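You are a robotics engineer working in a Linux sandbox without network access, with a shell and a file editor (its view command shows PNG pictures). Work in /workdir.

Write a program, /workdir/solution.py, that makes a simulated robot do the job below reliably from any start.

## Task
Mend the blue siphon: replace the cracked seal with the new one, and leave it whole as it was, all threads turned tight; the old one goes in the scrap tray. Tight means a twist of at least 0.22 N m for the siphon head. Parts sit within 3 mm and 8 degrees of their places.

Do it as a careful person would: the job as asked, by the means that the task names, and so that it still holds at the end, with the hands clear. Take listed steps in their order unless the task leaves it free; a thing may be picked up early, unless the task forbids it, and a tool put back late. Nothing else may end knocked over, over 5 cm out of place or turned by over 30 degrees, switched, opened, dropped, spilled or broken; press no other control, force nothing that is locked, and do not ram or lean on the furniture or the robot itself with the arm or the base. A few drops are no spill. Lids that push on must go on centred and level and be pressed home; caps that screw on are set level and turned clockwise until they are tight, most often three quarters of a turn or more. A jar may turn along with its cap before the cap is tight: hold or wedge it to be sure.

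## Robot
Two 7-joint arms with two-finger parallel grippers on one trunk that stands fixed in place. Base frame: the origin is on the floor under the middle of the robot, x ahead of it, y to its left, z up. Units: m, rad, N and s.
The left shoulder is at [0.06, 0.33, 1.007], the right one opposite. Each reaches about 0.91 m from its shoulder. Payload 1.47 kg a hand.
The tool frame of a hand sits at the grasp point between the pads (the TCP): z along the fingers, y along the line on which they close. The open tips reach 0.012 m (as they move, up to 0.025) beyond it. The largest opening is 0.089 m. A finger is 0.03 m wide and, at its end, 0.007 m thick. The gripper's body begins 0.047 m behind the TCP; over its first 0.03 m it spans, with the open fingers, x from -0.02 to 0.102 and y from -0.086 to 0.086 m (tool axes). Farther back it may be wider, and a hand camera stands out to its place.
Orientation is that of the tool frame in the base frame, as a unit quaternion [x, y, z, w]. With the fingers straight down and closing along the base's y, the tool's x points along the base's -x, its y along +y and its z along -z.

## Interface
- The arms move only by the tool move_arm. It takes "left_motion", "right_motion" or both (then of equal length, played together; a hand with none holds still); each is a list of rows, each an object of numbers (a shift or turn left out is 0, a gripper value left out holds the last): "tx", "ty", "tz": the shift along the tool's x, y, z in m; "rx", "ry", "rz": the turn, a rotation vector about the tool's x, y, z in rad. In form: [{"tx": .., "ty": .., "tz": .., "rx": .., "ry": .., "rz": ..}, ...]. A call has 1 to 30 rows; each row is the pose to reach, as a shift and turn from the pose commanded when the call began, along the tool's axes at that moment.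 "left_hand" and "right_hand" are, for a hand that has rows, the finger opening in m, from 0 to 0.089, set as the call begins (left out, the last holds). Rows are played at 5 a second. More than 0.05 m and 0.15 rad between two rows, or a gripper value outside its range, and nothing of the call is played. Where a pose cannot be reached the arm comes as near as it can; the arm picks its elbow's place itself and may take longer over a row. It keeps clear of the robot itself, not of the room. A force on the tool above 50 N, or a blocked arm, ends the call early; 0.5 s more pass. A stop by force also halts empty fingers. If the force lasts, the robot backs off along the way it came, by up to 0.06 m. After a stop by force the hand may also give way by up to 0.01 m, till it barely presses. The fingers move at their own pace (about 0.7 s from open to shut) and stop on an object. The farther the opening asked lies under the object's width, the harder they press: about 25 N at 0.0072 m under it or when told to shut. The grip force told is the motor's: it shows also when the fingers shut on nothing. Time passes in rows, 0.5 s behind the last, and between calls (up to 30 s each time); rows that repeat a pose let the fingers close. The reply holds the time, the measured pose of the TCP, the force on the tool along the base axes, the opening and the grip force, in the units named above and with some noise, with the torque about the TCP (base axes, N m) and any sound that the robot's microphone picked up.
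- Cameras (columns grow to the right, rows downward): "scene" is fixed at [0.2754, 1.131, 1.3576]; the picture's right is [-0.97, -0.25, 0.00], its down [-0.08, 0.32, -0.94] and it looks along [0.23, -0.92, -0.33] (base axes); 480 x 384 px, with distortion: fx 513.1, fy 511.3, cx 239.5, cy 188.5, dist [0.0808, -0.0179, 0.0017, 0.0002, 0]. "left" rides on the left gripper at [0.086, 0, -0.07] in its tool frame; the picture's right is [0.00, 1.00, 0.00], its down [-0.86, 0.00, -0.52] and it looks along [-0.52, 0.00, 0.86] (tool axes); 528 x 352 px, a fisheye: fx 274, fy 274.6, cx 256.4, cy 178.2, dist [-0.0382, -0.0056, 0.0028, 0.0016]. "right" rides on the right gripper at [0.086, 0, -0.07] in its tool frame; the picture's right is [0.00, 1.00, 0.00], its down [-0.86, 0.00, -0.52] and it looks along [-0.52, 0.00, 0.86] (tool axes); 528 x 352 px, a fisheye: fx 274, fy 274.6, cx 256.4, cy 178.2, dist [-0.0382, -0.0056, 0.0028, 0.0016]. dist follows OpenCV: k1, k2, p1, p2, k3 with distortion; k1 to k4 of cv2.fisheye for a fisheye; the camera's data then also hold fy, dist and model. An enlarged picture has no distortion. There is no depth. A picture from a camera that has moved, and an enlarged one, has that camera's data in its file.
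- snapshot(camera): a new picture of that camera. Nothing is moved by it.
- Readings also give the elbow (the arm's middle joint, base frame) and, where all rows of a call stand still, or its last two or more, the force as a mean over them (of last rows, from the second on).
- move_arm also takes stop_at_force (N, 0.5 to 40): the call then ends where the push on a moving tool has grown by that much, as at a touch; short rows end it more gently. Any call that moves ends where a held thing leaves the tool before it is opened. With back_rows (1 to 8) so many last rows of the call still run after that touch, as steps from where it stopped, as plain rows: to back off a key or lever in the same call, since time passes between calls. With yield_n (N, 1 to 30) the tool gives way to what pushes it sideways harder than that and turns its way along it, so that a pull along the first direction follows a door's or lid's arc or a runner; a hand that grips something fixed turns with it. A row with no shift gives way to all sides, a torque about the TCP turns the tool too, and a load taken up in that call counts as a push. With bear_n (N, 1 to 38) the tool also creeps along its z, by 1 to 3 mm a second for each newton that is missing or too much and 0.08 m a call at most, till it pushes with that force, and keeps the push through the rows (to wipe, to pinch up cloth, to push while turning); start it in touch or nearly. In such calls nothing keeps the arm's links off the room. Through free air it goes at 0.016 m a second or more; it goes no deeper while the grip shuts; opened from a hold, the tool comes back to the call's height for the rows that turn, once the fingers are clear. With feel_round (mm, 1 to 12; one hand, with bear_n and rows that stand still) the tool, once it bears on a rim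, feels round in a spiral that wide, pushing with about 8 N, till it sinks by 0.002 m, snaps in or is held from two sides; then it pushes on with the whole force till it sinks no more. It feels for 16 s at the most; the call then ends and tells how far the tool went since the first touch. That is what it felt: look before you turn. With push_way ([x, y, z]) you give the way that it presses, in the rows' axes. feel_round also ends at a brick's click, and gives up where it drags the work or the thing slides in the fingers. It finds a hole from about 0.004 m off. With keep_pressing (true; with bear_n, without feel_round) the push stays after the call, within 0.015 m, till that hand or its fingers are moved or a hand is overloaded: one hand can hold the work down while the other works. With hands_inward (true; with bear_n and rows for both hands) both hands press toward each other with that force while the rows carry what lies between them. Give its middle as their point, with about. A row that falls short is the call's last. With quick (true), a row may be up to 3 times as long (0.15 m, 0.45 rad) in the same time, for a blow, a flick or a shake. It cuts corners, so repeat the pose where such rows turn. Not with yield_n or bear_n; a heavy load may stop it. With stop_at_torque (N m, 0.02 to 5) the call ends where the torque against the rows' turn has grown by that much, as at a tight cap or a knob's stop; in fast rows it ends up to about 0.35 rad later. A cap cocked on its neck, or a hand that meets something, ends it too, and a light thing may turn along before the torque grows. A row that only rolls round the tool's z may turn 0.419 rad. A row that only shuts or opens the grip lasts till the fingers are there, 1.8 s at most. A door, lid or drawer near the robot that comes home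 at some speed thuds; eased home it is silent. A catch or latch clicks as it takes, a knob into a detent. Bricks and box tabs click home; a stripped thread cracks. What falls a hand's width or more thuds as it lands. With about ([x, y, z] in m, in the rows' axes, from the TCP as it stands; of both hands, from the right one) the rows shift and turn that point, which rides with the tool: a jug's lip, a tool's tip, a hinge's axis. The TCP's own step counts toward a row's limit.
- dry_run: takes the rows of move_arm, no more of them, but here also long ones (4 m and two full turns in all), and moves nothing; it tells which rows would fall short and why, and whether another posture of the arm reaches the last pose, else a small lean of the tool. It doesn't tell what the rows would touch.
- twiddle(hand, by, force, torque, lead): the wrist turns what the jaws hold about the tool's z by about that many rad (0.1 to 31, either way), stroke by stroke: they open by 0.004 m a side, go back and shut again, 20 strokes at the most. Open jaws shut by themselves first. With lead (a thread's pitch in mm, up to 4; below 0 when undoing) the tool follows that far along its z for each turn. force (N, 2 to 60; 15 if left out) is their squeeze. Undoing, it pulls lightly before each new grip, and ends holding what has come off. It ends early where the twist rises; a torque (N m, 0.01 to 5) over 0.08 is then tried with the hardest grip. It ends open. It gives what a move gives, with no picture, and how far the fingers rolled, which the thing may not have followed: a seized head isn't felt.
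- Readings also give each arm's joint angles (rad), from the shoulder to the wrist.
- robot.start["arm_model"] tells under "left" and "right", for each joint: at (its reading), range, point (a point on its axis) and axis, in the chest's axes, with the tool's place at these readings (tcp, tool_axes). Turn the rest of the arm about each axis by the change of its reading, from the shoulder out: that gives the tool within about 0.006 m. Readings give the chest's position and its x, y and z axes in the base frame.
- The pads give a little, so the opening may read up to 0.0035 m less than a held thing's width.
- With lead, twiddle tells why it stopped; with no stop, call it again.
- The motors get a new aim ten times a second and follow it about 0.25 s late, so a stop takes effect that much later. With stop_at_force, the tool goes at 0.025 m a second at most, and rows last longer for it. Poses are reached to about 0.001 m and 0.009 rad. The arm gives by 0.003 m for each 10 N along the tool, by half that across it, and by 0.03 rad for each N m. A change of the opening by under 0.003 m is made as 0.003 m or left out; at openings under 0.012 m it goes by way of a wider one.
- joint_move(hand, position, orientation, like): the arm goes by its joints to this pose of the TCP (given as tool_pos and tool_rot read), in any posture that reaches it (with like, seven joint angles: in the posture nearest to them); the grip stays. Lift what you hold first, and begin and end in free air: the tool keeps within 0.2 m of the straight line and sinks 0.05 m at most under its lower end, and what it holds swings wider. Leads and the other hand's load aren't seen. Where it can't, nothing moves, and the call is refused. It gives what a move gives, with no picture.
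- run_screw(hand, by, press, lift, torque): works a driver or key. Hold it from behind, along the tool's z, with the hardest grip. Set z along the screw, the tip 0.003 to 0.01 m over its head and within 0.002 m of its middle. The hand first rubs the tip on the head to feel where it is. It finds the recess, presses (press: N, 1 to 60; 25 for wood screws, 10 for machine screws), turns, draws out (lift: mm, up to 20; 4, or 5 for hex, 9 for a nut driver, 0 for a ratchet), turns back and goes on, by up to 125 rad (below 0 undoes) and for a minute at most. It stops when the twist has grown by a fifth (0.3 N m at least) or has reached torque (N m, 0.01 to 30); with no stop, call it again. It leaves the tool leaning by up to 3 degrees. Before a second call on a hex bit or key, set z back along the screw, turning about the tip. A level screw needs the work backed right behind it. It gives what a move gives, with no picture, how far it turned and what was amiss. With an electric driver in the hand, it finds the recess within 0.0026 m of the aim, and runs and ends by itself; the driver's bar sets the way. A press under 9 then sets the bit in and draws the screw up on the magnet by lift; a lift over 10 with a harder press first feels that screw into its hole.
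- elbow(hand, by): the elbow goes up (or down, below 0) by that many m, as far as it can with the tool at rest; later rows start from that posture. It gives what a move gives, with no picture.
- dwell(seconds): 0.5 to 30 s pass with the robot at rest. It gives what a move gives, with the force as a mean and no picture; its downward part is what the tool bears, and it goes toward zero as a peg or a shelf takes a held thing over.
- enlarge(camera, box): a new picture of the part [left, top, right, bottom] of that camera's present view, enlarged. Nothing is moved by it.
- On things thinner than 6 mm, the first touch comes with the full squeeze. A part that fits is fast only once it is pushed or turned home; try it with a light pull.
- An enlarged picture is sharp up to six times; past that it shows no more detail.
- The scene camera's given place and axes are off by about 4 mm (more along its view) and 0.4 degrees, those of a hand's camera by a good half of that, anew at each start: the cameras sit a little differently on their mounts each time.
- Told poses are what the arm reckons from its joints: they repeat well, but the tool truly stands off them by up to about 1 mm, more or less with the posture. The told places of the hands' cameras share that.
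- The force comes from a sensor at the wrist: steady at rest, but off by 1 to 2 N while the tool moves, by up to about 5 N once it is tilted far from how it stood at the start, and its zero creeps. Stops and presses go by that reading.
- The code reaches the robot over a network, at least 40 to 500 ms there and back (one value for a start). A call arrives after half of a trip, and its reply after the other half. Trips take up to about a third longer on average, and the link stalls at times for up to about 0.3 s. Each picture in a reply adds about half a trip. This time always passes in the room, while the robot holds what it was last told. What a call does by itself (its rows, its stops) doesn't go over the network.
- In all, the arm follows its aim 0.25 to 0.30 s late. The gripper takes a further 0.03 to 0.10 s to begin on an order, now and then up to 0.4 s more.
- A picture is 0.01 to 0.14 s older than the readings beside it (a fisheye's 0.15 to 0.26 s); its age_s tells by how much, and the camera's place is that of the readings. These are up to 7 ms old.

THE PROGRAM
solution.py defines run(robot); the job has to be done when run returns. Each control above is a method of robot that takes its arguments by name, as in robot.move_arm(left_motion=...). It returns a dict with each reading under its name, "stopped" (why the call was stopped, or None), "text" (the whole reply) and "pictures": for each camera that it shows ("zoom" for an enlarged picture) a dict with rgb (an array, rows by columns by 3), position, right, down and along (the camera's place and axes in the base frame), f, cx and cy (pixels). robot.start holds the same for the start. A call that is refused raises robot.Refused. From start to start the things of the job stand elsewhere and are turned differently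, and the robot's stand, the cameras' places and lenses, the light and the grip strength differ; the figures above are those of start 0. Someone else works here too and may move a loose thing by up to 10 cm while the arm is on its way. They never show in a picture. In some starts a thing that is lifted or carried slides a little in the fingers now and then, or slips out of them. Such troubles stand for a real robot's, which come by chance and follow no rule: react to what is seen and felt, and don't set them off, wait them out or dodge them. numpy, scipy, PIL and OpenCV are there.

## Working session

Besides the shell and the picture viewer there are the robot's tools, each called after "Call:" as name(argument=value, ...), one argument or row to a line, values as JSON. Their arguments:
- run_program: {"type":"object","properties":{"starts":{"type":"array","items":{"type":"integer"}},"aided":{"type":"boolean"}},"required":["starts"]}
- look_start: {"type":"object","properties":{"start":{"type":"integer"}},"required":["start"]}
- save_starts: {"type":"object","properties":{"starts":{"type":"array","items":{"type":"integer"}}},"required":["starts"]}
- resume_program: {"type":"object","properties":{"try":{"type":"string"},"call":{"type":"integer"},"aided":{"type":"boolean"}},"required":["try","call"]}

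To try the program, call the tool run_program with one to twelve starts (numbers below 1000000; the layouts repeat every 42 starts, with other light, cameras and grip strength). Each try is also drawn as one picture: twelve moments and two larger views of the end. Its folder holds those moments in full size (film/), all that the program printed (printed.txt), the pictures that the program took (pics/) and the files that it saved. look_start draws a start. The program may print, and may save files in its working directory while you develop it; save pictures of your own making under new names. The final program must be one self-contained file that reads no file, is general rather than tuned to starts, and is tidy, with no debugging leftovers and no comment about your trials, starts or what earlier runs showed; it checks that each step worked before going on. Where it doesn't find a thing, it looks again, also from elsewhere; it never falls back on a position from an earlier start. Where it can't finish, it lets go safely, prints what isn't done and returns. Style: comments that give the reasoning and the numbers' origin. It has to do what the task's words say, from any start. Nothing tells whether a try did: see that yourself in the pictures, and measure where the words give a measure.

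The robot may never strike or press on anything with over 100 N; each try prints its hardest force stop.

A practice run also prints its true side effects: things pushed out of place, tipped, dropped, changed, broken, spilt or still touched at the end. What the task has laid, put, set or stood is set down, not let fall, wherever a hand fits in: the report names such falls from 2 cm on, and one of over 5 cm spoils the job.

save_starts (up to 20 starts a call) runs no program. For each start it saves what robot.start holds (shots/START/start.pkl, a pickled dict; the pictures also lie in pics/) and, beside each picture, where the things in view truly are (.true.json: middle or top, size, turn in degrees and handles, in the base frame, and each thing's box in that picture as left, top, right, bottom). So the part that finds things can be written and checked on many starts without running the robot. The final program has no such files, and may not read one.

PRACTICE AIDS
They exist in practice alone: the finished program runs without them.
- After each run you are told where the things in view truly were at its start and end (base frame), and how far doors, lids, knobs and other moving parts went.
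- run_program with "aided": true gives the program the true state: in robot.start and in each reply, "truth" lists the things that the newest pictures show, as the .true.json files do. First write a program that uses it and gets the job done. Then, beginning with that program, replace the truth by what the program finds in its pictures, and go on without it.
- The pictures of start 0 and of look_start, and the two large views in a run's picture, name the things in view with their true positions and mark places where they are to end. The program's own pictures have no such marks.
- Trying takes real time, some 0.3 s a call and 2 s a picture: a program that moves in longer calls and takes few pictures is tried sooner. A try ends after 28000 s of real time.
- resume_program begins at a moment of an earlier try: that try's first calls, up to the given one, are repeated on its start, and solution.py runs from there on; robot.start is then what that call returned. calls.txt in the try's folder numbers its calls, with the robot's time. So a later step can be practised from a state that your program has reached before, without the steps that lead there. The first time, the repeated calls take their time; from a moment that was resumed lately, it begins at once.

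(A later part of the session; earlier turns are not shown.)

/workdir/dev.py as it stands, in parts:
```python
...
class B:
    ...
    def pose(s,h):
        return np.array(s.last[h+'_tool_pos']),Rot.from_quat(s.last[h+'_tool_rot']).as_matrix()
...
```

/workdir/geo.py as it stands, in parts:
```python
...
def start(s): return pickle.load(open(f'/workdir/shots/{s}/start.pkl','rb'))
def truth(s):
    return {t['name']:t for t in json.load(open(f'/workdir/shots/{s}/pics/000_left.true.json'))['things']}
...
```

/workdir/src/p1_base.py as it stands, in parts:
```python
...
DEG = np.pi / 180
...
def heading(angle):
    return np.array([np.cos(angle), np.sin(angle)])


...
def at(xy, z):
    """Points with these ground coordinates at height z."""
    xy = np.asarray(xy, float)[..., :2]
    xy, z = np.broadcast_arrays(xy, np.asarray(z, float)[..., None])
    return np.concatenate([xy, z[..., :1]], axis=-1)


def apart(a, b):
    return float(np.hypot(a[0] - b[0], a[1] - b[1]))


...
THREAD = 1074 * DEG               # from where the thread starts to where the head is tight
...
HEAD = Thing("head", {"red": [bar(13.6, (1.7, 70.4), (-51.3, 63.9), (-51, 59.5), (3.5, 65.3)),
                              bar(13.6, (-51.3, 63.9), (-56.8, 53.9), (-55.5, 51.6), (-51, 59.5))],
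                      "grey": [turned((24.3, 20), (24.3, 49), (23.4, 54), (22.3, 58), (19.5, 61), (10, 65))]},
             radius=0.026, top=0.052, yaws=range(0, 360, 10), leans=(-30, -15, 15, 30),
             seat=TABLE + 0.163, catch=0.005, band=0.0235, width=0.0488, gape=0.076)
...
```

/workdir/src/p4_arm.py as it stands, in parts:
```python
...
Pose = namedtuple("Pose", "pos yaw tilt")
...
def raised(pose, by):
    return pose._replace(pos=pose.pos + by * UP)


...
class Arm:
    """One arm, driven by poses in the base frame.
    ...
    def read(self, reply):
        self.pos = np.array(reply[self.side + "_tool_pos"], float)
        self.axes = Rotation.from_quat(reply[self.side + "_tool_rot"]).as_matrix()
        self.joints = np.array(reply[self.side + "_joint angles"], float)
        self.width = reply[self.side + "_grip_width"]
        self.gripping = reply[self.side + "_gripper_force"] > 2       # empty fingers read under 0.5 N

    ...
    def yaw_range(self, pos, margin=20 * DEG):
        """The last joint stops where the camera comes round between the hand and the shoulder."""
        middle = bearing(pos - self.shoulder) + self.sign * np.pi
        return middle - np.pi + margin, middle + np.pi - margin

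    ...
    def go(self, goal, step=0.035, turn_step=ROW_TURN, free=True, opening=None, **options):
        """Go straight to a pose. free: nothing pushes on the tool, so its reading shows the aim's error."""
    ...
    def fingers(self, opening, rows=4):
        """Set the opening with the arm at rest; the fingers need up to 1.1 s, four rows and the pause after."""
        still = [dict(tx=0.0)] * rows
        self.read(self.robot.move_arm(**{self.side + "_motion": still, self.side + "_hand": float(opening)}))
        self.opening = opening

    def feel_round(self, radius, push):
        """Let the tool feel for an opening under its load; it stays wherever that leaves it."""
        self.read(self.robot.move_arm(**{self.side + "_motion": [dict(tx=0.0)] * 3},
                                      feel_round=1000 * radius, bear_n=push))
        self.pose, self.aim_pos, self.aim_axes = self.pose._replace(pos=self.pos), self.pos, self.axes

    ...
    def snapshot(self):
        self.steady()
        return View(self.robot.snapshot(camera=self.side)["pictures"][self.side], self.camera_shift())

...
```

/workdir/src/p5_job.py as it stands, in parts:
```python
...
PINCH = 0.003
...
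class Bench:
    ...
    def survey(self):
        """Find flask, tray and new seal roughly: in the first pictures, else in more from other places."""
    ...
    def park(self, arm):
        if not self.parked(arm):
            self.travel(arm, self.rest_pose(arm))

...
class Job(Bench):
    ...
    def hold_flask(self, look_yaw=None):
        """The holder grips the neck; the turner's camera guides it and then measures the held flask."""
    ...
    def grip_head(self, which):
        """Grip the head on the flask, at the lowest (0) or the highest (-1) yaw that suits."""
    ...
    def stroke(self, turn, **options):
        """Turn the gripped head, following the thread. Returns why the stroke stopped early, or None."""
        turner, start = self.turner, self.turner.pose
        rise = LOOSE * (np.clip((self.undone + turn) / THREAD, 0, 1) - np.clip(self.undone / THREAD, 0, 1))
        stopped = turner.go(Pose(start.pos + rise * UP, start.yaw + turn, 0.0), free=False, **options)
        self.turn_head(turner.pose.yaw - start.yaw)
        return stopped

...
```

Call:
resume_program(
  try="043_start60",
  call=248,
  aided=true,
)

```text
start 60: the program ran to its end; ended at 536 s after 88 calls; force stops 0; side effects: ss bottle is still touched; ss head is still touched; picture: runs/052_start60/film.png
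truly, at the start (base frame, m): siphon flask middle [0.675, -0.065, 0.829], turned -88.0 degrees; new seal middle [0.636, -0.255, 0.753], turned -79.0 degrees; siphon head middle [0.675, -0.066, 0.938], turned -88.0 degrees; scrap top [0.499, -0.114, 0.744], turned 128.0 degrees; scrap tray middle [0.499, -0.114, 0.754], turned 128.0 degrees; grate bar middle [0.434, -0.43, 0.757], turned 0.0 degrees; grate bar middle [0.47, -0.43, 0.757], turned 0.0 degrees
truly, at the end (base frame, m): siphon flask middle [0.671, -0.066, 0.829], turned -88.0 degrees; new seal middle [0.67, -0.066, 0.92], turned -91.0 degrees; brass valve middle [0.669, -0.066, 0.936], turned -89.0 degrees; siphon head middle [0.671, -0.068, 1.022], turned -93.0 degrees; cracked seal middle [0.498, -0.114, 0.753], turned -86.0 degrees; scrap top [0.499, -0.114, 0.744], turned 128.0 degrees; scrap tray middle [0.499, -0.114, 0.754], turned 128.0 degrees; spares dish middle [0.636, -0.255, 0.746], turned -79.0 degrees; siphon leaflet middle [0.912, -0.139, 0.873], turned -89.0 degrees; ripe lemon middle [0.96, -0.17, 1.212], turned -90.0 degrees; grate bar middle [0.686, -0.43, 0.757], turned 0.0 degrees; grate bar middle [0.65, -0.43, 0.757], turned 0.0 degrees; grate bar middle [0.614, -0.43, 0.757], turned 0.0 degrees; grate bar middle [0.578, -0.43, 0.757], turned 0.0 degrees; bar rest middle [0.56, -0.43, 0.746], turned -90.0 degrees; grate bar middle [0.542, -0.43, 0.757], turned 0.0 degrees
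0 [0.6729, -0.0665, 0.9555] [0.0, 0.8, 0.5] {' seal': ([0.672, -0.066, 0.92], -92.0, 0)} up 0.9668 [-0.2, 0.4, -0.3] {' seal': ([0.672, -0.066, 0.92], -92.0, 0)}
1 [0.673, -0.0662, 0.9552] [0.6, 0.5, 0.3] {' seal': ([0.672, -0.066, 0.92], -92.0, 0)} up 0.9678 [0.0, 0.0, -0.6] {' seal': ([0.672, -0.066, 0.92], -92.0, 0)}
2 [0.672, -0.0663, 0.9555] [-0.5, 0.6, 0.4] {' seal': ([0.671, -0.066, 0.92], -92.0, 0)} up 0.9674 [-0.3, 0.2, -0.5] {' seal': ([0.671, -0.066, 0.92], -92.0, 0)}
3 [0.6729, -0.0672, 0.9614] [-0.4, -0.2, 1.0] {' seal': ([0.671, -0.066, 0.92], -92.0, 0)} up 0.9669 [-0.1, 0.0, -0.6] {' seal': ([0.671, -0.066, 0.92], -92.0, 0)}
4 [0.6729, -0.0669, 0.9613] [0.1, 0.2, 1.0] {' seal': ([0.671, -0.066, 0.92], -92.0, 0)} up 0.9669 [0.0, 0.1, -0.8] {' seal': ([0.671, -0.066, 0.92], -92.0, 0)}
5 [0.6721, -0.0662, 0.9557] [-0.9, -0.1, 0.4] {' seal': ([0.671, -0.066, 0.92], -92.0, 0)} up 0.9675 [0.2, 0.0, -0.9] {' seal': ([0.671, -0.066, 0.92], -92.0, 0)}
6 [0.6728, -0.0667, 0.9616] [0.0, 0.1, 0.4] {' seal': ([0.671, -0.066, 0.92], -92.0, 0)} up 0.9665 [-0.2, -0.1, -0.6] {' seal': ([0.671, -0.066, 0.92], -92.0, 0)}
7 [0.6724, -0.0667, 0.9559] [-1.3, 0.2, 0.9] {' seal': ([0.671, -0.066, 0.92], -91.0, 0)} up 0.9669 [0.0, 0.1, -1.0] {' seal': ([0.671, -0.066, 0.92], -91.0, 0)}
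8 [0.6726, -0.067, 0.9619] [-0.3, 0.3, 0.4] {' seal': ([0.671, -0.066, 0.92], -91.0, 0)} up 0.9668 [-0.2, 0.1, -0.8] {' seal': ([0.671, -0.066, 0.92], -91.0, 0)}
9 [0.6725, -0.0668, 0.9617] [-0.7, 0.1, 0.8] {' seal': ([0.67, -0.066, 0.92], -91.0, 0)} up 0.9665 [-0.3, 0.2, -1.1] {' seal': ([0.67, -0.066, 0.92], -91.0, 0)}
10 [0.6728, -0.0664, 0.9617] [0.4, 0.3, 0.4] {' seal': ([0.67, -0.066, 0.92], -91.0, 0)} up 0.9673 [-0.1, 0.4, -0.6] {' seal': ([0.67, -0.066, 0.92], -91.0, 0)}
11 [0.6726, -0.0665, 0.9616] [-0.3, 0.5, 0.6] {' seal': ([0.67, -0.066, 0.92], -91.0, 0)} up 0.9669 [0.1, 0.5, -0.7] {' seal': ([0.67, -0.066, 0.92], -91.0, 0)}
12 [0.6729, -0.067, 0.9617] [-0.3, 0.1, 0.8] {' seal': ([0.67, -0.066, 0.92], -91.0, 0)} up 0.9673 [-0.2, 0.3, -0.6] {' seal': ([0.67, -0.066, 0.92], -91.0, 0)}
13 [0.6731, -0.0672, 0.9614] [-0.5, 0.5, 0.7] {' seal': ([0.67, -0.066, 0.92], -91.0, 0)} up 0.9672 [-0.4, -0.1, -0.6] {' seal': ([0.67, -0.066, 0.92], -91.0, 0)}
{' seal': ([0.67, -0.066, 0.92], -91.0, 0), 'valve': ([0.669, -0.066, 0.936], -89.0, 0)}
```

```bash
cd /workdir; grep -E "^(249|250) " runs/043_start60/moves.txt | cut -c1-600; echo; awk '$1>=258 && $1<=272' runs/043_start64/moves.txt | sed -e 's/q\[.*el\[[^]]*\]//' | cut -c1-420; grep -n "short\|lower" runs/043_start*/log.txt | grep short | cut -c1-100 | awk -F: '{print $1,$3}' | uniq | head -60
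cat > solution.py <<'EOF'
def show(rep):
    return {t["name"][-5:]: (t["centre"], t["yaw"], t["tilt"]) for t in rep.get("truth", []) if "new seal" in t["name"] or "valve" in t["name"] or "siphon h" in t["name"] or "flask" in t["name"]}
def run(robot):
    r = robot.move_arm(right_motion=[dict(tz=-0.005 * k) for k in range(1, 9)]); print(show(r), list(r.get("pictures", {})))
    print(show(robot.snapshot(camera="scene")))
    r = robot.move_arm(right_motion=[dict(tz=0.005 * k) for k in range(1, 9)]); print(show(r), list(r.get("pictures", {})))
    r = robot.dwell(seconds=0.5); print(show(r), list(r.get("pictures", {})))
EOF
```

```text
249 t450.0 r n23 [0.6728, -0.0666, 0.9554] yaw -94.8 tilt -0.2 F[0.7, 1.0, 1.1] T[-0.19, 0.05, 0.04] w0.0489 16.7 q[0.454, 0.771, -0.087, 0.962, 0.058, 1.415, -1.108] el[0.2789, -0.228, 1.1811] stopped in row 15 (right hand): the force on the tool changed by as much as was asked; the commanded pose now lies on the row's line, as far along as the tool got []
250 t451.5 r n4 [0.6729, -0.0665, 0.9555] yaw -94.8 tilt -0.2 F[0.5, 0.6, 0.5] T[0.04, 0.03, 0.01] w0.0489 27.2 q[0.454, 0.771, -0.087, 0.96, 0.058, 1.415, -1.108] el[0.2791, -0.2282, 1.1799]  []

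260 t440.7 r n1 [0.4811, 0.0206, 1.0207] yaw 128.2 tilt 0.1 F[0.7, -0.7, 0.0] T[0.09, 0.11, -0.01] w0.0487 16.3   []
261 t441.9 r n3 [0.5139, -0.0222, 1.0207] yaw 127.7 tilt 0.1 F[0.8, 0.0, -0.1] T[-0.01, 0.12, 0.0] w0.0487 16.0   []
262 t444.4 r n9 [0.514, -0.0216, 0.9797] yaw 128.2 tilt 0.1 F[0.8, -0.5, -0.2] T[0.08, 0.13, 0.01] w0.0487 17.2   []
263 t446.0 r n5 [0.5143, -0.0215, 0.9668] yaw 128.2 tilt -0.1 F[0.8, -0.4, -0.5] T[0.05, 0.12, 0.0] w0.0487 16.2   []
264 t448.4 r n23 [0.5137, -0.0214, 0.9611] yaw 128.2 tilt 0.1 F[0.8, 0.0, 0.9] T[0.02, 0.05, 0.0] w0.0487 16.7  stopped in row 9 (right hand): the force on the tool changed by as much as was asked; the commanded pose now lies on the row's line, as far along as the tool got []
265 t466.0 r n3 [0.5146, -0.0215, 0.9552] yaw 127.0 tilt 0.1 F[1.9, 1.0, 6.7] T[0.06, 0.08, 0.03] w0.0487 16.4   [('the right tool went since the first touch', [0.0001, -0.0001, -0.0001])]
266 t467.4 r n4 [0.5143, -0.0216, 0.9553] yaw 127.0 tilt 0.1 F[1.8, -0.3, 7.1] T[-0.06, 0.18, 0.01] w0.0487 27.2   []
267 t470.4 r n11 [0.5144, -0.0217, 0.9544] yaw 47.2 tilt -0.2 F[1.0, 0.6, 6.3] T[-0.17, -0.13, 0.05] w0.0487 27.4   []
268 t472.6 r n4 [0.5142, -0.0214, 0.9544] yaw 47.1 tilt -0.2 F[0.6, -0.3, 0.3] T[0.04, 0.08, 0.0] w0.0763 0.1   []
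269 t473.8 r n3 [0.5129, -0.023, 1.0085] yaw 47.0 tilt 0.2 F[0.5, -0.4, 0.3] T[0.05, 0.08, 0.0] w0.0763 0.1   []
272 t476.4 r n1 [0.5149, -0.0221, 1.0115] yaw 46.7 tilt 0.1 F[0.8, -0.2, 0.7] T[0.02, 0.12, 0.0] w0.0763 0.1   []
runs/043_start53/log.txt 263 short 8.15 [ 0.4 -0.7]
runs/043_start53/log.txt 264 short 1.65 [0.8 0.9]
runs/043_start54/log.txt 252 short 6.45 [ 0.3 -0.1]
runs/043_start54/log.txt 253 short 0.35 [0.9 1.3]
runs/043_start55/log.txt 251 short 6.05 [ 0.4 -0.2]
runs/043_start55/log.txt 252 short 0.05 [1.3 0.4]
runs/043_start56/log.txt 511   ! left  [('left hand out of reach, approached as far as the arm c
runs/043_start56/log.txt 512   ! left  [('left hand out of reach, approached as far as the arm c
runs/043_start56/log.txt 513   ! left  [('left hand out of reach, approached as far as the arm c
runs/043_start56/log.txt <run_path>.Unfinished
runs/043_start56/log.txt 514   ! left  [('left hand out of reach, approached as far as the arm c
runs/043_start56/log.txt 515   ! left  [('left hand out of reach, approached as far as the arm c
runs/043_start56/log.txt 516   ! left  [('left hand out of reach, approached as far as the arm c
runs/043_start57/log.txt 281 short -0.35 [0.6 0.2]
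runs/043_start59/log.txt 289 short 6.05 [ 0.1 -0.1]
runs/043_start59/log.txt 290 short -0.05 [1.8 0.5]
runs/043_start60/log.txt 249 short 0.25 [-0.   0.1]
runs/043_start61/log.txt 251 short 0.35 [-0.1 -0.5]
runs/043_start62/log.txt 256 short 6.05 [1.1 0.4]
runs/043_start62/log.txt 257 short 0.05 [0.3 1.6]
runs/043_start63/log.txt 279 short 6.65 [ 0.7 -0.2]
runs/043_start63/log.txt 280 short 0.25 [ 2.9 -0.9]
runs/043_start64/log.txt 264 short 5.75 [-0.2  0.1]
runs/043_start64/log.txt 265 short -0.15 [1.  0.2]
```

Call:
resume_program(
  try="043_start60",
  call=248,
  aided=true,
)

```text
start 60: the program ran to its end; ended at 453 s after 4 calls; force stops 0; side effects: ss bottle is still touched; ss head is still touched; picture: runs/053_start60/film.png
truly, at the start (base frame, m): siphon flask middle [0.675, -0.065, 0.829], turned -88.0 degrees; new seal middle [0.636, -0.255, 0.753], turned -79.0 degrees; siphon head middle [0.675, -0.066, 0.938], turned -88.0 degrees; scrap top [0.499, -0.114, 0.744], turned 128.0 degrees; scrap tray middle [0.499, -0.114, 0.754], turned 128.0 degrees; grate bar middle [0.434, -0.43, 0.757], turned 0.0 degrees; grate bar middle [0.47, -0.43, 0.757], turned 0.0 degrees
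truly, at the end (base frame, m): siphon flask middle [0.673, -0.066, 0.829], turned -88.0 degrees; new seal middle [0.672, -0.066, 0.92], turned -92.0 degrees; siphon head middle [0.673, -0.067, 0.958], turned -94.0 degrees; cracked seal middle [0.498, -0.114, 0.753], turned -86.0 degrees; scrap top [0.499, -0.114, 0.744], turned 128.0 degrees; scrap tray middle [0.499, -0.114, 0.754], turned 128.0 degrees; spares dish middle [0.636, -0.255, 0.746], turned -79.0 degrees; siphon leaflet middle [0.912, -0.139, 0.873], turned -89.0 degrees; grate bar middle [0.686, -0.43, 0.757], turned 0.0 degrees; grate bar middle [0.65, -0.43, 0.757], turned 0.0 degrees; grate bar middle [0.614, -0.43, 0.757], turned 0.0 degrees; ripe lemon middle [0.96, -0.17, 1.212], turned -90.0 degrees; grate bar middle [0.578, -0.43, 0.757], turned 0.0 degrees; bar rest middle [0.56, -0.43, 0.746], turned -90.0 degrees; grate bar middle [0.542, -0.43, 0.757], turned 0.0 degrees; grate bar middle [0.506, -0.43, 0.757], turned 0.0 degrees
{'flask': ([0.673, -0.066, 0.829], -88.0, 0), ' seal': ([0.672, -0.066, 0.92], -92.0, 0), ' head': ([0.673, -0.067, 0.998], -94.0, 0)} []
{'flask': ([0.673, -0.066, 0.829], -88.0, 0), ' seal': ([0.672, -0.066, 0.92], -92.0, 0), 'valve': ([0.671, -0.066, 0.936], -89.0, 0), ' head': ([0.673, -0.068, 0.998], -94.0, 0)}
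{'flask': ([0.673, -0.066, 0.829], -88.0, 0), ' seal': ([0.672, -0.066, 0.92], -92.0, 0), 'valve': ([0.671, -0.066, 0.936], -89.0, 0), ' head': ([0.673, -0.067, 0.958], -94.0, 0)} []
{'flask': ([0.673, -0.066, 0.829], -88.0, 0), ' seal': ([0.672, -0.066, 0.92], -92.0, 0), 'valve': ([0.671, -0.066, 0.936], -89.0, 0), ' head': ([0.673, -0.067, 0.958], -94.0, 0)} []
```

```bash
cd /workdir; cat > src/x_eng.py <<'EOF'
class T:
    def __init__(s, r): s._r = r; s.start = dict(r.start); s.truth = {}; s.last = None
    def __getattr__(s, name):
        f = getattr(s._r, name)
        def g(**kw):
            rep = f(**kw); s.last = rep
            for t in rep.get("truth", []): s.truth[t["name"]] = t
            return rep
        return g
    def st(s):
        o = []
        for n in ("siphon flask", "new seal", "brass valve", "siphon head"):
            t = s.truth[n]; o.append("%d,%d,%d y%d t%d" % (*np.rint(np.array(t["centre"]) * 1000), t["yaw"], t["tilt"]))
        return " | ".join(o)
def setup(robot, side):
    r = T(robot); r.start.update(r.dwell(seconds=0.5))
    arm = Arm(r, side); holder = Arm(r, "left" if side == "right" else "right")
    p = arm.pose
    arm.go(raised(p, 0.04), step=0.005); r.snapshot(camera="scene"); arm.go(p, step=0.005)
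    return r, arm, holder, p
def run(robot):
    r, arm, holder, p = setup(robot, "right")
    rng = np.random.default_rng(SEED)
    xy = np.array([0.6727, -0.0665]); n = 0
    for i in range(70):
        top = Pose(at(xy + rng.normal(0, 0.0002, 2), 0.966), p.yaw + rng.uniform(-1, 1) * DYAW * DEG, rng.uniform(-1, 1) * DTILT * DEG)
        arm.go(top, step=0.003)
        arm.go(raised(top, -0.02), step=0.001, free=False, stop_at_force=3)
        if arm.pos[2] > 0.959:
            arm.feel_round(0.004, 8); how = "feel"
        else: how = "direct"
        if arm.pos[2] < 0.958: xy = arm.pos[:2].copy(); n += 1
        print(i, how, arm.pos * 1000, r.st())
        if r.truth["new seal"]["tilt"] > 5 or r.truth["brass valve"]["tilt"] > 5: break
        arm.go(raised(arm.pose, 0.011), step=0.002, free=False)
    print("engaged", n)
np.set_printoptions(precision=1, suppress=True)
SEED, DYAW, DTILT = 0, 5, 0
EOF
cat build.sh; sh build.sh x_eng.py; wc -l solution.py
```

```text
cd /workdir && cat src/p1_base.py src/p2_view.py src/p3_fine.py src/p4_arm.py src/p5_job.py ${1:+src/$1} > solution.py && python3 -c "import ast;ast.parse(open('/workdir/solution.py').read())"
1548 solution.py
```

Call:
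resume_program(
  try="043_start60",
  call=248,
  aided=true,
)

```text
start 60: the program ran to its end; ended at 715 s after 120 calls; force stops 0; side effects: ss bottle is still touched; ss head is still touched; picture: runs/054_start60/film.png
truly, at the start (base frame, m): siphon flask middle [0.675, -0.065, 0.829], turned -88.0 degrees; new seal middle [0.636, -0.255, 0.753], turned -79.0 degrees; siphon head middle [0.675, -0.066, 0.938], turned -88.0 degrees; scrap top [0.499, -0.114, 0.744], turned 128.0 degrees; scrap tray middle [0.499, -0.114, 0.754], turned 128.0 degrees; grate bar middle [0.434, -0.43, 0.757], turned 0.0 degrees; grate bar middle [0.47, -0.43, 0.757], turned 0.0 degrees
truly, at the end (base frame, m): siphon flask middle [0.67, -0.068, 0.829], turned -87.0 degrees; new seal middle [0.674, -0.073, 0.93], turned -154.0 degrees; siphon head middle [0.67, -0.069, 0.947], turned -92.0 degrees; cracked seal middle [0.498, -0.114, 0.753], turned -86.0 degrees; scrap top [0.499, -0.114, 0.744], turned 128.0 degrees; scrap tray middle [0.499, -0.114, 0.754], turned 128.0 degrees; spares dish middle [0.636, -0.255, 0.746], turned -79.0 degrees; siphon leaflet middle [0.912, -0.139, 0.873], turned -89.0 degrees; grate bar middle [0.686, -0.43, 0.757], turned 0.0 degrees; grate bar middle [0.65, -0.43, 0.757], turned 0.0 degrees; grate bar middle [0.614, -0.43, 0.757], turned 0.0 degrees; grate bar middle [0.578, -0.43, 0.757], turned 0.0 degrees; ripe lemon middle [0.96, -0.17, 1.212], turned -90.0 degrees; bar rest middle [0.56, -0.43, 0.746], turned -90.0 degrees; grate bar middle [0.542, -0.43, 0.757], turned 0.0 degrees; grate bar middle [0.506, -0.43, 0.757], turned 0.0 degrees
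20 y-86 t0 | 672,-67,936 y-63 t0 | 672,-67,947 y-99 t0
16 direct [672.3 -66.  955.5] 672,-67,829 y-88 t0 | 672,-67,920 y-86 t0 | 671,-68,936 y-63 t0 | 672,-67,947 y-98 t0
17 feel [671.5 -67.8 955.2] 672,-67,829 y-88 t0 | 671,-67,920 y-86 t0 | 671,-68,936 y-63 t0 | 671,-68,947 y-93 t0
18 direct [671.4 -67.7 955.4] 671,-67,829 y-88 t0 | 671,-67,920 y-86 t0 | 671,-68,936 y-63 t0 | 671,-68,947 y-94 t0
19 direct [671.8 -67.7 955.8] 672,-67,829 y-87 t0 | 671,-67,920 y-86 t0 | 671,-68,936 y-62 t0 | 672,-67,947 y-90 t0
20 direct [671.6 -67.2 955.9] 672,-67,829 y-87 t0 | 671,-67,920 y-86 t0 | 671,-67,936 y-62 t0 | 672,-67,947 y-93 t0
21 direct [671.4 -67.5 956. ] 671,-67,829 y-87 t0 | 671,-67,920 y-86 t0 | 671,-68,936 y-62 t0 | 671,-67,947 y-92 t0
22 direct [671.9 -66.8 957.3] 671,-67,829 y-87 t0 | 671,-67,920 y-86 t0 | 671,-67,936 y-62 t0 | 672,-66,948 y-90 t2
23 direct [671.6 -66.6 957.4] 671,-67,829 y-87 t0 | 671,-66,920 y-82 t0 | 671,-66,936 y-57 t0 | 672,-66,949 y-90 t2
24 direct [671.8 -66.6 957.4] 671,-67,829 y-87 t0 | 671,-66,920 y-82 t0 | 671,-66,936 y-57 t0 | 672,-66,948 y-91 t2
25 direct [671.5 -66.6 957.2] 671,-67,829 y-87 t0 | 671,-66,920 y-82 t0 | 671,-66,936 y-57 t0 | 672,-66,948 y-92 t2
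26 direct [671.5 -67.3 956. ] 671,-67,829 y-87 t0 | 672,-66,920 y-82 t0 | 671,-66,936 y-57 t0 | 671,-67,947 y-95 t0
27 direct [671.2 -67.7 956.1] 671,-67,829 y-87 t0 | 671,-66,920 y-82 t0 | 671,-66,936 y-57 t0 | 671,-67,947 y-94 t0
28 direct [671.  -67.6 956.3] 671,-67,829 y-87 t0 | 671,-66,920 y-82 t0 | 671,-66,936 y-57 t0 | 671,-68,947 y-92 t0
29 direct [671.3 -67.6 956.2] 671,-67,829 y-87 t0 | 671,-66,920 y-82 t0 | 671,-66,936 y-57 t0 | 671,-68,947 y-91 t0
30 feel [670.5 -68.2 956.1] 671,-68,829 y-87 t0 | 671,-67,920 y-82 t0 | 670,-67,936 y-57 t0 | 671,-68,947 y-90 t0
31 direct [670.2 -68.2 956.2] 670,-68,829 y-87 t0 | 670,-67,920 y-82 t0 | 670,-67,936 y-57 t0 | 670,-68,947 y-91 t0
32 direct [670.  -68.3 956.2] 670,-68,829 y-87 t0 | 670,-67,920 y-82 t0 | 670,-67,936 y-57 t0 | 670,-68,947 y-95 t0
33 direct [669.8 -68.6 956.2] 670,-68,829 y-87 t0 | 670,-67,920 y-82 t0 | 669,-67,936 y-57 t0 | 670,-69,947 y-96 t0
34 direct [670.  -68.3 956.3] 670,-68,829 y-87 t0 | 670,-67,920 y-82 t0 | 669,-67,936 y-57 t0 | 670,-68,947 y-97 t0
35 feel [669.7 -68.7 955.9] 670,-68,829 y-87 t0 | 670,-68,920 y-82 t0 | 669,-68,936 y-57 t0 | 670,-69,947 y-99 t0
36 direct [669.8 -68.5 955.5] 670,-68,829 y-87 t0 | 674,-73,930 y-154 t59 | 664,-63,937 y-138 t59 | 670,-69,947 y-92 t0
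engaged 37
```

```bash
cd /workdir; head -18 runs/054_start60/printed.txt
```

```text
0 direct [673.1 -66.6 955.4] 673,-66,829 y-88 t0 | 672,-66,920 y-92 t0 | 671,-66,936 y-89 t0 | 673,-67,947 y-98 t0
1 direct [672.9 -66.6 955.5] 673,-66,829 y-88 t0 | 672,-66,920 y-92 t0 | 671,-66,936 y-89 t0 | 673,-67,947 y-93 t0
2 direct [672.6 -66.6 955.5] 673,-66,829 y-88 t0 | 672,-66,920 y-92 t0 | 671,-67,936 y-89 t0 | 673,-67,947 y-91 t0
3 direct [672.6 -66.9 955.5] 673,-67,829 y-88 t0 | 672,-66,920 y-92 t0 | 671,-67,936 y-89 t0 | 673,-67,947 y-92 t0
4 direct [672.5 -66.8 955.8] 672,-66,829 y-88 t0 | 672,-66,920 y-92 t0 | 671,-66,936 y-89 t0 | 672,-67,947 y-97 t0
5 direct [672.6 -66.9 955.8] 673,-67,829 y-88 t0 | 672,-66,920 y-92 t0 | 671,-67,936 y-89 t0 | 673,-67,947 y-93 t0
6 direct [672.6 -67.  955.8] 673,-67,829 y-88 t0 | 672,-67,920 y-92 t0 | 671,-67,936 y-89 t0 | 673,-67,947 y-89 t0
7 direct [672.8 -66.7 955.8] 673,-67,829 y-88 t0 | 672,-67,920 y-92 t0 | 671,-67,936 y-89 t0 | 673,-67,947 y-93 t0
8 direct [673.2 -66.6 955.8] 673,-66,829 y-88 t0 | 673,-67,920 y-86 t0 | 673,-67,936 y-62 t0 | 673,-67,947 y-94 t0
9 direct [672.6 -66.6 956. ] 673,-66,829 y-88 t0 | 673,-67,920 y-86 t0 | 673,-67,936 y-62 t0 | 673,-67,947 y-90 t0
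10 feel [672.4 -66.4 955. ] 672,-67,829 y-88 t0 | 673,-67,920 y-86 t0 | 672,-68,936 y-62 t0 | 672,-67,947 y-94 t0
11 direct [672.4 -66.3 955.2] 672,-67,829 y-88 t0 | 673,-67,920 y-86 t0 | 672,-68,936 y-62 t0 | 672,-67,947 y-97 t0
12 feel [672.2 -65.7 955.4] 673,-66,829 y-87 t0 | 673,-66,920 y-85 t0 | 672,-67,936 y-62 t0 | 672,-66,947 y-93 t0
13 feel [672.7 -65.9 955.3] 672,-66,829 y-88 t0 | 672,-67,920 y-86 t0 | 672,-67,936 y-63 t0 | 672,-67,947 y-96 t0
14 direct [672.6 -65.6 955.6] 672,-67,829 y-88 t0 | 672,-67,920 y-86 t0 | 672,-67,936 y-63 t0 | 673,-67,947 y-98 t0
15 direct [672.2 -66.  955.5] 672,-67,829 y-88 t0 | 672,-67,920 y-86 t0 | 672,-67,936 y-63 t0 | 672,-67,947 y-99 t0
16 direct [672.3 -66.  955.5] 672,-67,829 y-88 t0 | 672,-67,920 y-86 t0 | 671,-68,936 y-63 t0 | 672,-67,947 y-98 t0
17 feel [671.5 -67.8 955.2] 672,-67,829 y-88 t0 | 671,-67,920 y-86 t0 | 671,-68,936 y-63 t0 | 671,-68,947 y-93 t0
```

```bash
cd /workdir; python - <<'EOF'
s=open('src/x_eng.py').read()
s=s[:s.index('def run(robot)')]+'''
def rel(r):
    f, a, b = (r.truth[n] for n in ("siphon flask", "new seal", "brass valve"))
    return np.array([a["yaw"] - f["yaw"], b["yaw"] - f["yaw"], a["tilt"], b["tilt"]])
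def run(robot):
    r, arm, holder, p = setup(robot, "right")
    rng = np.random.default_rng(SEED)
    xy = np.array([0.6727, -0.0665]); n = 0; last = [rel(r)]; log = open("log.txt", "w"); count = {}
    def chk(tag):
        now = rel(r); count[tag] = count.get(tag, 0) + 1
        line = "%d %s %s F%s L%s %s" % (i, tag, arm.pos * 1000, r.last["right_contact_force"], r.last["left_contact_force"], r.st())
        log.write(line + "\\n")
        if np.abs(now - last[0]).max() > 1.5: print("JOLT", line, now - last[0])
        last[0] = now
        if now[2:].max() > 5: raise StopIteration
    try:
        for i in range(150):
            top = Pose(at(xy + rng.normal(0, 0.0001, 2), 0.964), p.yaw + rng.uniform(-1, 1) * DYAW * DEG, rng.uniform(-1, 1) * DTILT * DEG)
            arm.go(top, step=0.003); chk("top")
            arm.go(raised(top, -0.005), step=0.001, free=False, stop_at_force=3); chk("in")
            if arm.pos[2] > 0.9605:
                arm.feel_round(0.004, 8); chk("feel")
            else:
                arm.go(raised(top, -0.0065), step=0.001, free=False); chk("near")
                arm.go(raised(top, -0.0085), step=0.001, free=False); chk("at")
                arm.go(raised(top, -0.010), step=0.001, free=False); chk("press")
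            if arm.pos[2] < 0.958: xy = arm.pos[:2].copy(); n += 1
            arm.go(arm.pose._replace(pos=at(arm.pose.pos, 0.959)), step=0.001, free=False); chk("off")
            arm.go(raised(arm.pose, 0.005), step=0.002, free=False); chk("out")
    except StopIteration: pass
    print("engaged", n, count)
np.set_printoptions(precision=1, suppress=True)
SEED, DYAW, DTILT = 0, 5, 0
'''
open('src/x_eng.py','w').write(s)
EOF
sh build.sh x_eng.py
```

```text
(no output)
```

Call:
resume_program(
  try="043_start60",
  call=248,
  aided=true,
)

```text
start 60: the program ran to its end; ended at 634 s after 130 calls; force stops 0; side effects: ss bottle is still touched; ss head is still touched; picture: runs/055_start60/film.png
truly, at the start (base frame, m): siphon flask middle [0.675, -0.065, 0.829], turned -88.0 degrees; new seal middle [0.636, -0.255, 0.753], turned -79.0 degrees; siphon head middle [0.675, -0.066, 0.938], turned -88.0 degrees; scrap top [0.499, -0.114, 0.744], turned 128.0 degrees; scrap tray middle [0.499, -0.114, 0.754], turned 128.0 degrees; grate bar middle [0.434, -0.43, 0.757], turned 0.0 degrees; grate bar middle [0.47, -0.43, 0.757], turned 0.0 degrees
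truly, at the end (base frame, m): siphon flask middle [0.672, -0.066, 0.829], turned -87.0 degrees; new seal middle [0.671, -0.066, 0.924], turned -100.0 degrees; siphon head middle [0.673, -0.066, 0.949], turned -93.0 degrees; cracked seal middle [0.498, -0.114, 0.753], turned -86.0 degrees; scrap top [0.499, -0.114, 0.744], turned 128.0 degrees; scrap tray middle [0.499, -0.114, 0.754], turned 128.0 degrees; spares dish middle [0.636, -0.255, 0.746], turned -79.0 degrees; siphon leaflet middle [0.912, -0.139, 0.873], turned -89.0 degrees; grate bar middle [0.686, -0.43, 0.757], turned 0.0 degrees; grate bar middle [0.65, -0.43, 0.757], turned 0.0 degrees; grate bar middle [0.614, -0.43, 0.757], turned 0.0 degrees; grate bar middle [0.578, -0.43, 0.757], turned 0.0 degrees; ripe lemon middle [0.96, -0.17, 1.212], turned -90.0 degrees; bar rest middle [0.56, -0.43, 0.746], turned -90.0 degrees; grate bar middle [0.542, -0.43, 0.757], turned 0.0 degrees; grate bar middle [0.506, -0.43, 0.757], turned 0.0 degrees
JOLT 18 in [672.7 -65.5 958.4] F[-0.1, 0.2, -1.1] L[-0.5, 1.5, -1.5] 672,-66,829 y-87 t0 | 671,-66,924 y-100 t15 | 667,-66,939 y-118 t15 | 673,-66,949 y-93 t0 [ -9. -30.  15.  15.]
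engaged 18 {'top': 19, 'in': 19, 'near': 17, 'at': 17, 'press': 17, 'off': 18, 'out': 18, 'feel': 1}
```

```bash
cd /workdir; head -30 runs/055_start60/log.txt; tail -8 runs/055_start60/log.txt
```

```text
0 top [672.6 -66.5 963.7] F[-0.1, 0.0, -0.2] L[0.8, 1.8, -0.8] 673,-66,829 y-88 t0 | 672,-66,920 y-92 t0 | 671,-66,936 y-89 t0 | 673,-67,955 y-99 t0
0 in [672.9 -66.4 959.5] F[0.0, 0.2, -0.6] L[0.8, 1.8, -0.9] 673,-66,829 y-88 t0 | 672,-66,920 y-92 t0 | 671,-66,936 y-89 t0 | 673,-67,951 y-98 t0
0 near [672.9 -66.7 958. ] F[0.0, 0.2, -0.6] L[0.8, 1.8, -0.9] 673,-66,829 y-88 t0 | 672,-66,920 y-92 t0 | 671,-66,936 y-89 t0 | 673,-67,950 y-98 t0
0 at [672.5 -66.7 955.4] F[1.9, 0.4, -1.9] L[-1.6, 2.2, -0.4] 673,-66,829 y-88 t0 | 672,-66,920 y-92 t0 | 671,-67,936 y-89 t0 | 672,-67,947 y-99 t0
0 press [672.5 -66.4 955.3] F[2.0, 0.1, 1.4] L[-1.4, 1.9, -1.0] 673,-66,829 y-88 t0 | 672,-66,920 y-92 t0 | 671,-66,936 y-89 t0 | 672,-67,947 y-98 t0
0 off [672.5 -65.5 960.9] F[0.8, 0.4, 1.9] L[-0.2, 1.3, -1.4] 673,-66,829 y-88 t0 | 672,-66,920 y-92 t0 | 672,-66,936 y-89 t0 | 672,-66,953 y-99 t1
0 out [672.2 -66.5 963.9] F[0.0, 0.5, -0.9] L[0.5, 1.1, -1.5] 673,-66,829 y-88 t0 | 672,-66,920 y-92 t0 | 672,-66,936 y-89 t0 | 672,-67,956 y-99 t0
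1 top [671.8 -66.  964. ] F[-0.2, 0.0, -0.5] L[0.6, 1.3, -1.4] 673,-66,829 y-88 t0 | 672,-66,920 y-92 t0 | 671,-66,936 y-89 t0 | 672,-66,956 y-93 t0
1 in [672.3 -65.8 958.8] F[-0.4, 0.3, -0.5] L[0.4, 1.6, -1.5] 673,-66,829 y-88 t0 | 672,-66,920 y-92 t0 | 671,-66,936 y-89 t0 | 672,-66,951 y-93 t0
1 near [672.6 -65.8 957.4] F[-0.2, 0.3, -0.5] L[0.5, 1.5, -1.5] 673,-66,829 y-88 t0 | 672,-66,920 y-92 t0 | 671,-66,936 y-89 t0 | 672,-66,949 y-93 t0
1 at [672.4 -66.7 955.5] F[1.0, 0.9, -1.5] L[-1.6, 1.3, -1.2] 673,-66,829 y-88 t0 | 672,-67,920 y-92 t0 | 671,-67,936 y-89 t0 | 672,-67,947 y-93 t0
1 press [672.5 -66.5 955.5] F[1.1, 0.9, 1.7] L[-1.5, 0.7, -1.4] 673,-66,829 y-88 t0 | 672,-66,920 y-92 t0 | 671,-66,936 y-89 t0 | 672,-67,947 y-93 t0
1 off [672.3 -66.9 958.9] F[-0.2, 0.3, 0.0] L[-0.2, 0.4, -1.5] 673,-66,829 y-88 t0 | 672,-66,920 y-91 t0 | 672,-66,936 y-89 t0 | 672,-67,951 y-93 t0
1 out [672.4 -66.8 964.7] F[-0.4, 0.1, -0.8] L[0.1, 0.7, -1.5] 673,-66,829 y-88 t0 | 672,-66,920 y-91 t0 | 672,-66,936 y-89 t0 | 672,-67,956 y-93 t0
2 top [672.5 -66.8 963.9] F[-0.4, 0.0, -0.7] L[0.1, 1.0, -1.5] 673,-66,829 y-88 t0 | 672,-66,920 y-91 t0 | 672,-66,936 y-89 t0 | 673,-67,956 y-91 t0
2 in [672.7 -66.7 959.9] F[-0.2, 0.3, -0.4] L[0.0, 1.1, -1.5] 673,-66,829 y-88 t0 | 672,-66,920 y-91 t0 | 672,-66,936 y-89 t0 | 673,-67,951 y-91 t0
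2 near [672.4 -66.4 957.9] F[0.0, -0.1, -0.7] L[0.2, 1.1, -1.5] 673,-66,829 y-88 t0 | 672,-66,920 y-91 t0 | 672,-66,936 y-89 t0 | 672,-67,950 y-91 t0
2 at [672.7 -66.5 955.6] F[0.7, -0.2, -0.5] L[-1.0, 1.5, -1.6] 673,-66,829 y-88 t0 | 672,-66,920 y-92 t0 | 671,-66,936 y-89 t0 | 673,-67,947 y-91 t0
2 press [672.8 -66.5 955.5] F[0.2, -0.1, 2.1] L[-0.4, 0.8, -1.7] 673,-66,829 y-88 t0 | 672,-66,920 y-91 t0 | 671,-66,936 y-89 t0 | 673,-67,947 y-91 t0
2 off [672.6 -66.3 958.9] F[-0.1, -0.1, -1.2] L[-0.3, 0.4, -1.4] 673,-66,829 y-88 t0 | 672,-66,920 y-91 t0 | 672,-66,936 y-89 t0 | 673,-67,951 y-91 t0
2 out [672.8 -66.6 963.9] F[-0.5, 0.0, -0.5] L[0.1, 0.9, -1.4] 673,-66,829 y-88 t0 | 672,-66,920 y-91 t0 | 672,-66,936 y-89 t0 | 673,-67,956 y-91 t0
3 top [672.7 -66.4 964.5] F[0.0, -0.2, -0.7] L[-0.1, 1.0, -1.5] 673,-66,829 y-88 t0 | 672,-66,920 y-91 t0 | 672,-66,936 y-89 t0 | 673,-67,956 y-92 t0
3 in [672.3 -66.6 958.8] F[0.0, 0.3, -0.2] L[0.2, 0.9, -1.4] 673,-66,829 y-88 t0 | 672,-66,920 y-91 t0 | 672,-66,936 y-89 t0 | 672,-67,950 y-92 t0
3 near [672.5 -66.6 957.5] F[-0.1, 0.2, -0.5] L[0.1, 0.9, -1.4] 673,-66,829 y-88 t0 | 672,-66,920 y-91 t0 | 672,-66,936 y-89 t0 | 672,-67,949 y-92 t0
3 at [672.5 -66.7 955.6] F[0.3, 0.2, -0.8] L[-0.9, 0.8, -1.5] 673,-66,829 y-88 t0 | 672,-67,920 y-92 t0 | 671,-67,936 y-89 t0 | 673,-67,947 y-92 t0
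3 press [672.2 -66.5 955.6] F[1.1, -0.2, 2.2] L[-1.6, 0.3, -1.5] 673,-66,829 y-88 t0 | 672,-66,920 y-91 t0 | 671,-66,936 y-89 t0 | 672,-67,947 y-92 t0
3 off [672.6 -66.6 959.2] F[-0.3, 0.1, -0.8] L[-0.7, 1.0, -1.5] 673,-66,829 y-88 t0 | 672,-66,920 y-91 t0 | 671,-66,936 y-89 t0 | 672,-67,951 y-92 t0
3 out [672.7 -66.7 963.9] F[-0.3, 0.1, -0.7] L[-0.5, 0.4, -1.4] 673,-66,829 y-88 t0 | 672,-66,920 y-91 t0 | 671,-66,936 y-89 t0 | 673,-67,955 y-92 t0
4 top [671.1 -66.1 964. ] F[-0.2, 0.1, -0.5] L[-0.5, 0.0, -1.6] 673,-66,829 y-88 t0 | 672,-66,920 y-91 t0 | 671,-66,936 y-89 t0 | 671,-66,956 y-96 t0
4 in [673.  -66.7 959. ] F[-0.2, 0.1, -0.4] L[-0.2, 0.4, -1.6] 673,-66,829 y-88 t0 | 672,-66,920 y-91 t0 | 671,-66,936 y-89 t0 | 673,-67,951 y-96 t0
17 in [672.4 -65.6 958.9] F[-0.3, 0.1, -0.8] L[-0.8, 1.7, -1.5] 672,-66,829 y-87 t0 | 672,-66,920 y-91 t0 | 671,-66,936 y-89 t0 | 672,-66,950 y-92 t0
17 near [672.6 -65.7 957. ] F[-0.2, 0.3, -0.8] L[-0.5, 2.0, -1.4] 672,-66,829 y-87 t0 | 672,-66,920 y-91 t0 | 671,-66,936 y-89 t0 | 672,-66,948 y-92 t0
17 at [672.6 -65.8 956.1] F[-1.0, -0.1, -0.3] L[-0.8, 1.3, -1.6] 672,-66,829 y-87 t0 | 672,-66,920 y-91 t0 | 671,-66,936 y-89 t0 | 672,-66,947 y-92 t0
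17 press [672.6 -65.9 956.1] F[-1.1, -0.3, 3.1] L[-0.3, 1.4, -1.5] 672,-66,829 y-87 t0 | 672,-66,920 y-91 t0 | 671,-66,936 y-89 t0 | 672,-66,947 y-92 t0
17 off [672.5 -65.9 957.4] F[-0.3, 0.2, -0.9] L[-1.1, 1.3, -0.9] 672,-66,829 y-87 t0 | 672,-66,920 y-91 t0 | 671,-66,936 y-88 t0 | 672,-66,949 y-92 t0
17 out [672.5 -65.6 963.6] F[0.0, 0.1, -1.0] L[-1.2, 1.7, -1.6] 672,-66,829 y-87 t0 | 672,-66,920 y-91 t0 | 671,-66,936 y-88 t0 | 672,-66,954 y-92 t0
18 top [672.9 -65.7 963.9] F[-0.1, 0.2, -1.0] L[-1.6, 1.5, -1.0] 672,-66,829 y-87 t0 | 672,-66,920 y-91 t0 | 671,-66,936 y-88 t0 | 673,-66,955 y-93 t0
18 in [672.7 -65.5 958.4] F[-0.1, 0.2, -1.1] L[-0.5, 1.5, -1.5] 672,-66,829 y-87 t0 | 671,-66,924 y-100 t15 | 667,-66,939 y-118 t15 | 673,-66,949 y-93 t0
```

```bash
cd /workdir
cat > src/x_eng.py <<'EOF'
np.set_printoptions(precision=1, suppress=True, linewidth=200)
class T:
    def __init__(s, r): s._r = r; s.start = r.start; s.truth = {}; s.last = None; s.Refused = r.Refused; s.n = 0
    def __getattr__(s, name):
        f = getattr(s._r, name)
        def g(**kw):
            rep = f(**kw); s.last = rep; s.n += 1
            s.truth = {t["name"]: t for t in rep.get("truth", [])}
            return rep
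        return g
    def st(s):
        o = []
        for n in ("siphon flask", "cracked seal", "brass valve", "siphon head"):
            t = s.truth.get(n)
            o.append("%d,%d,%d y%d t%d" % (*np.rint(np.array(t["centre"]) * 1000), t["yaw"], t["tilt"]) if t else "-")
        return " | ".join(o)
def rel(r):
    a, b = (r.truth.get(n, r.truth["cracked seal"]) for n in ("cracked seal", "brass valve"))
    return np.array([a["yaw"], b["yaw"], a["tilt"], b["tilt"]])
def loosen(j):
    j.survey()
    j.turner, j.holder = sorted(j.arms, key=lambda arm: apart(arm.shoulder, j.flask))
    turner = j.turner
    j.park(j.holder); turner.fingers(HEAD.gape); j.hold_flask()
    high = turner.yaw_range(at(j.flask, 0), 12 * DEG)[1]
    for _ in range(14):
        j.grip_head(0)
        j.stroke(min(high - turner.pose.yaw, max(THREAD + 45 * DEG - j.undone, 60 * DEG)))
        if j.undone > THREAD + 20 * DEG: break
        turner.fingers(HEAD.gape); turner.go(raised(turner.pose, 0.06), step=0.02)
    turner.fingers(HEAD.width - PINCH)
    p = turner.pose._replace(pos=turner.pos.copy())
    turner.go(raised(p, 0.012), step=0.003, free=False); turner.go(raised(p, 0.05), step=0.01)
    for cam in ("scene", j.holder.side, "scene"):
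        j.robot.snapshot(camera=cam)
        if "cracked seal" in j.robot.truth and "brass valve" in j.robot.truth: break
    return p
def run(robot):
    r = T(robot); j = Job(r); p = loosen(j); arm = j.turner; H = j.holder.side
    rng = np.random.default_rng(int(abs(p.pos[0]) * 1e4))
    xy, z0 = p.pos[:2].copy(), p.pos[2]
    last = [rel(r)]; log = open("log.txt", "w"); count = {}
    def chk(tag):
        now = rel(r); count[tag] = count.get(tag, 0) + 1
        extra = [(k, r.last[k]) for k in r.last if "joints allow" not in k and not k.startswith(('left_', 'right_', 'chest', 'time', 'stopped', 'text', 'truth', 'pictures', 'arm_model'))]
        kick = np.abs((now - last[0] + 180) % 360 - 180).max() > 2.5
        line = "%s %d %s %s F%s H%s %s %s %s" % ("KICK" if kick else "", i, tag, (arm.pos - at(xy, z0)) * 1000, r.last[arm.side + "_contact_force"], r.last[H + "_contact_force"], r.st(), "S" if r.last["stopped"] else "", extra or "")
        log.write(line + "\n"); log.flush()
        if kick: print(i, tag, now - last[0])
        last[0] = now
        if now[2:].max() > 5: raise StopIteration
    def P(off, dz): return Pose(at(xy + off, z0 + dz), p.yaw - 5 * DEG, 0.0)
    def centred():
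        nonlocal xy
        xy = arm.pos[:2] + 0.0003 * (np.array(r.last[arm.side + "_contact_force"][:2]) - f0[:2])
    try:
        for i in range(60):
            off = heading(rng.uniform(0, 7)) * 0.0007 * rng.uniform()
            arm.go(P(off, 0.009), step=0.003); chk("top"); f0 = np.array(r.last[arm.side + "_contact_force"])
            arm.go(P(off, 0.0035), step=0.001, free=False, stop_at_force=3)
            if arm.pos[2] > z0 + 0.005:
                chk("rim"); arm.feel_round(0.004, 8); chk("feel")
                if arm.pos[2] < z0 + 0.002: centred(); z0 = arm.pos[2] + 0.0002
            else:
                chk("edge-in")
                v = i % 3 if i > 14 else i % 2
                if v == 0:
                    arm.go(P(0 * off, -0.003), step=0.001, free=False, stop_at_force=3); chk("capture"); centred(); z0 = arm.pos[2]
                elif v == 1:
                    arm.fingers(HEAD.width + 0.008); chk("drop")
                    arm.go(P(0 * off, 0.0), step=0.001); arm.fingers(HEAD.width - PINCH); chk("regrip"); centred(); z0 = arm.pos[2]
                else:
                    off = heading(rng.uniform(0, 7)) * 0.0012
                    arm.go(P(off, 0.0035), step=0.001, free=False); chk("shift")
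                    arm.go(P(off, -0.003), step=0.001, free=False, stop_at_force=4); chk("capture-loaded")
            arm.go(P(0 * off, 0.0035), step=0.001, free=False); chk("release")
    except StopIteration: pass
    print(count)
EOF
sh build.sh x_eng.py
```

```text
(no output)
```

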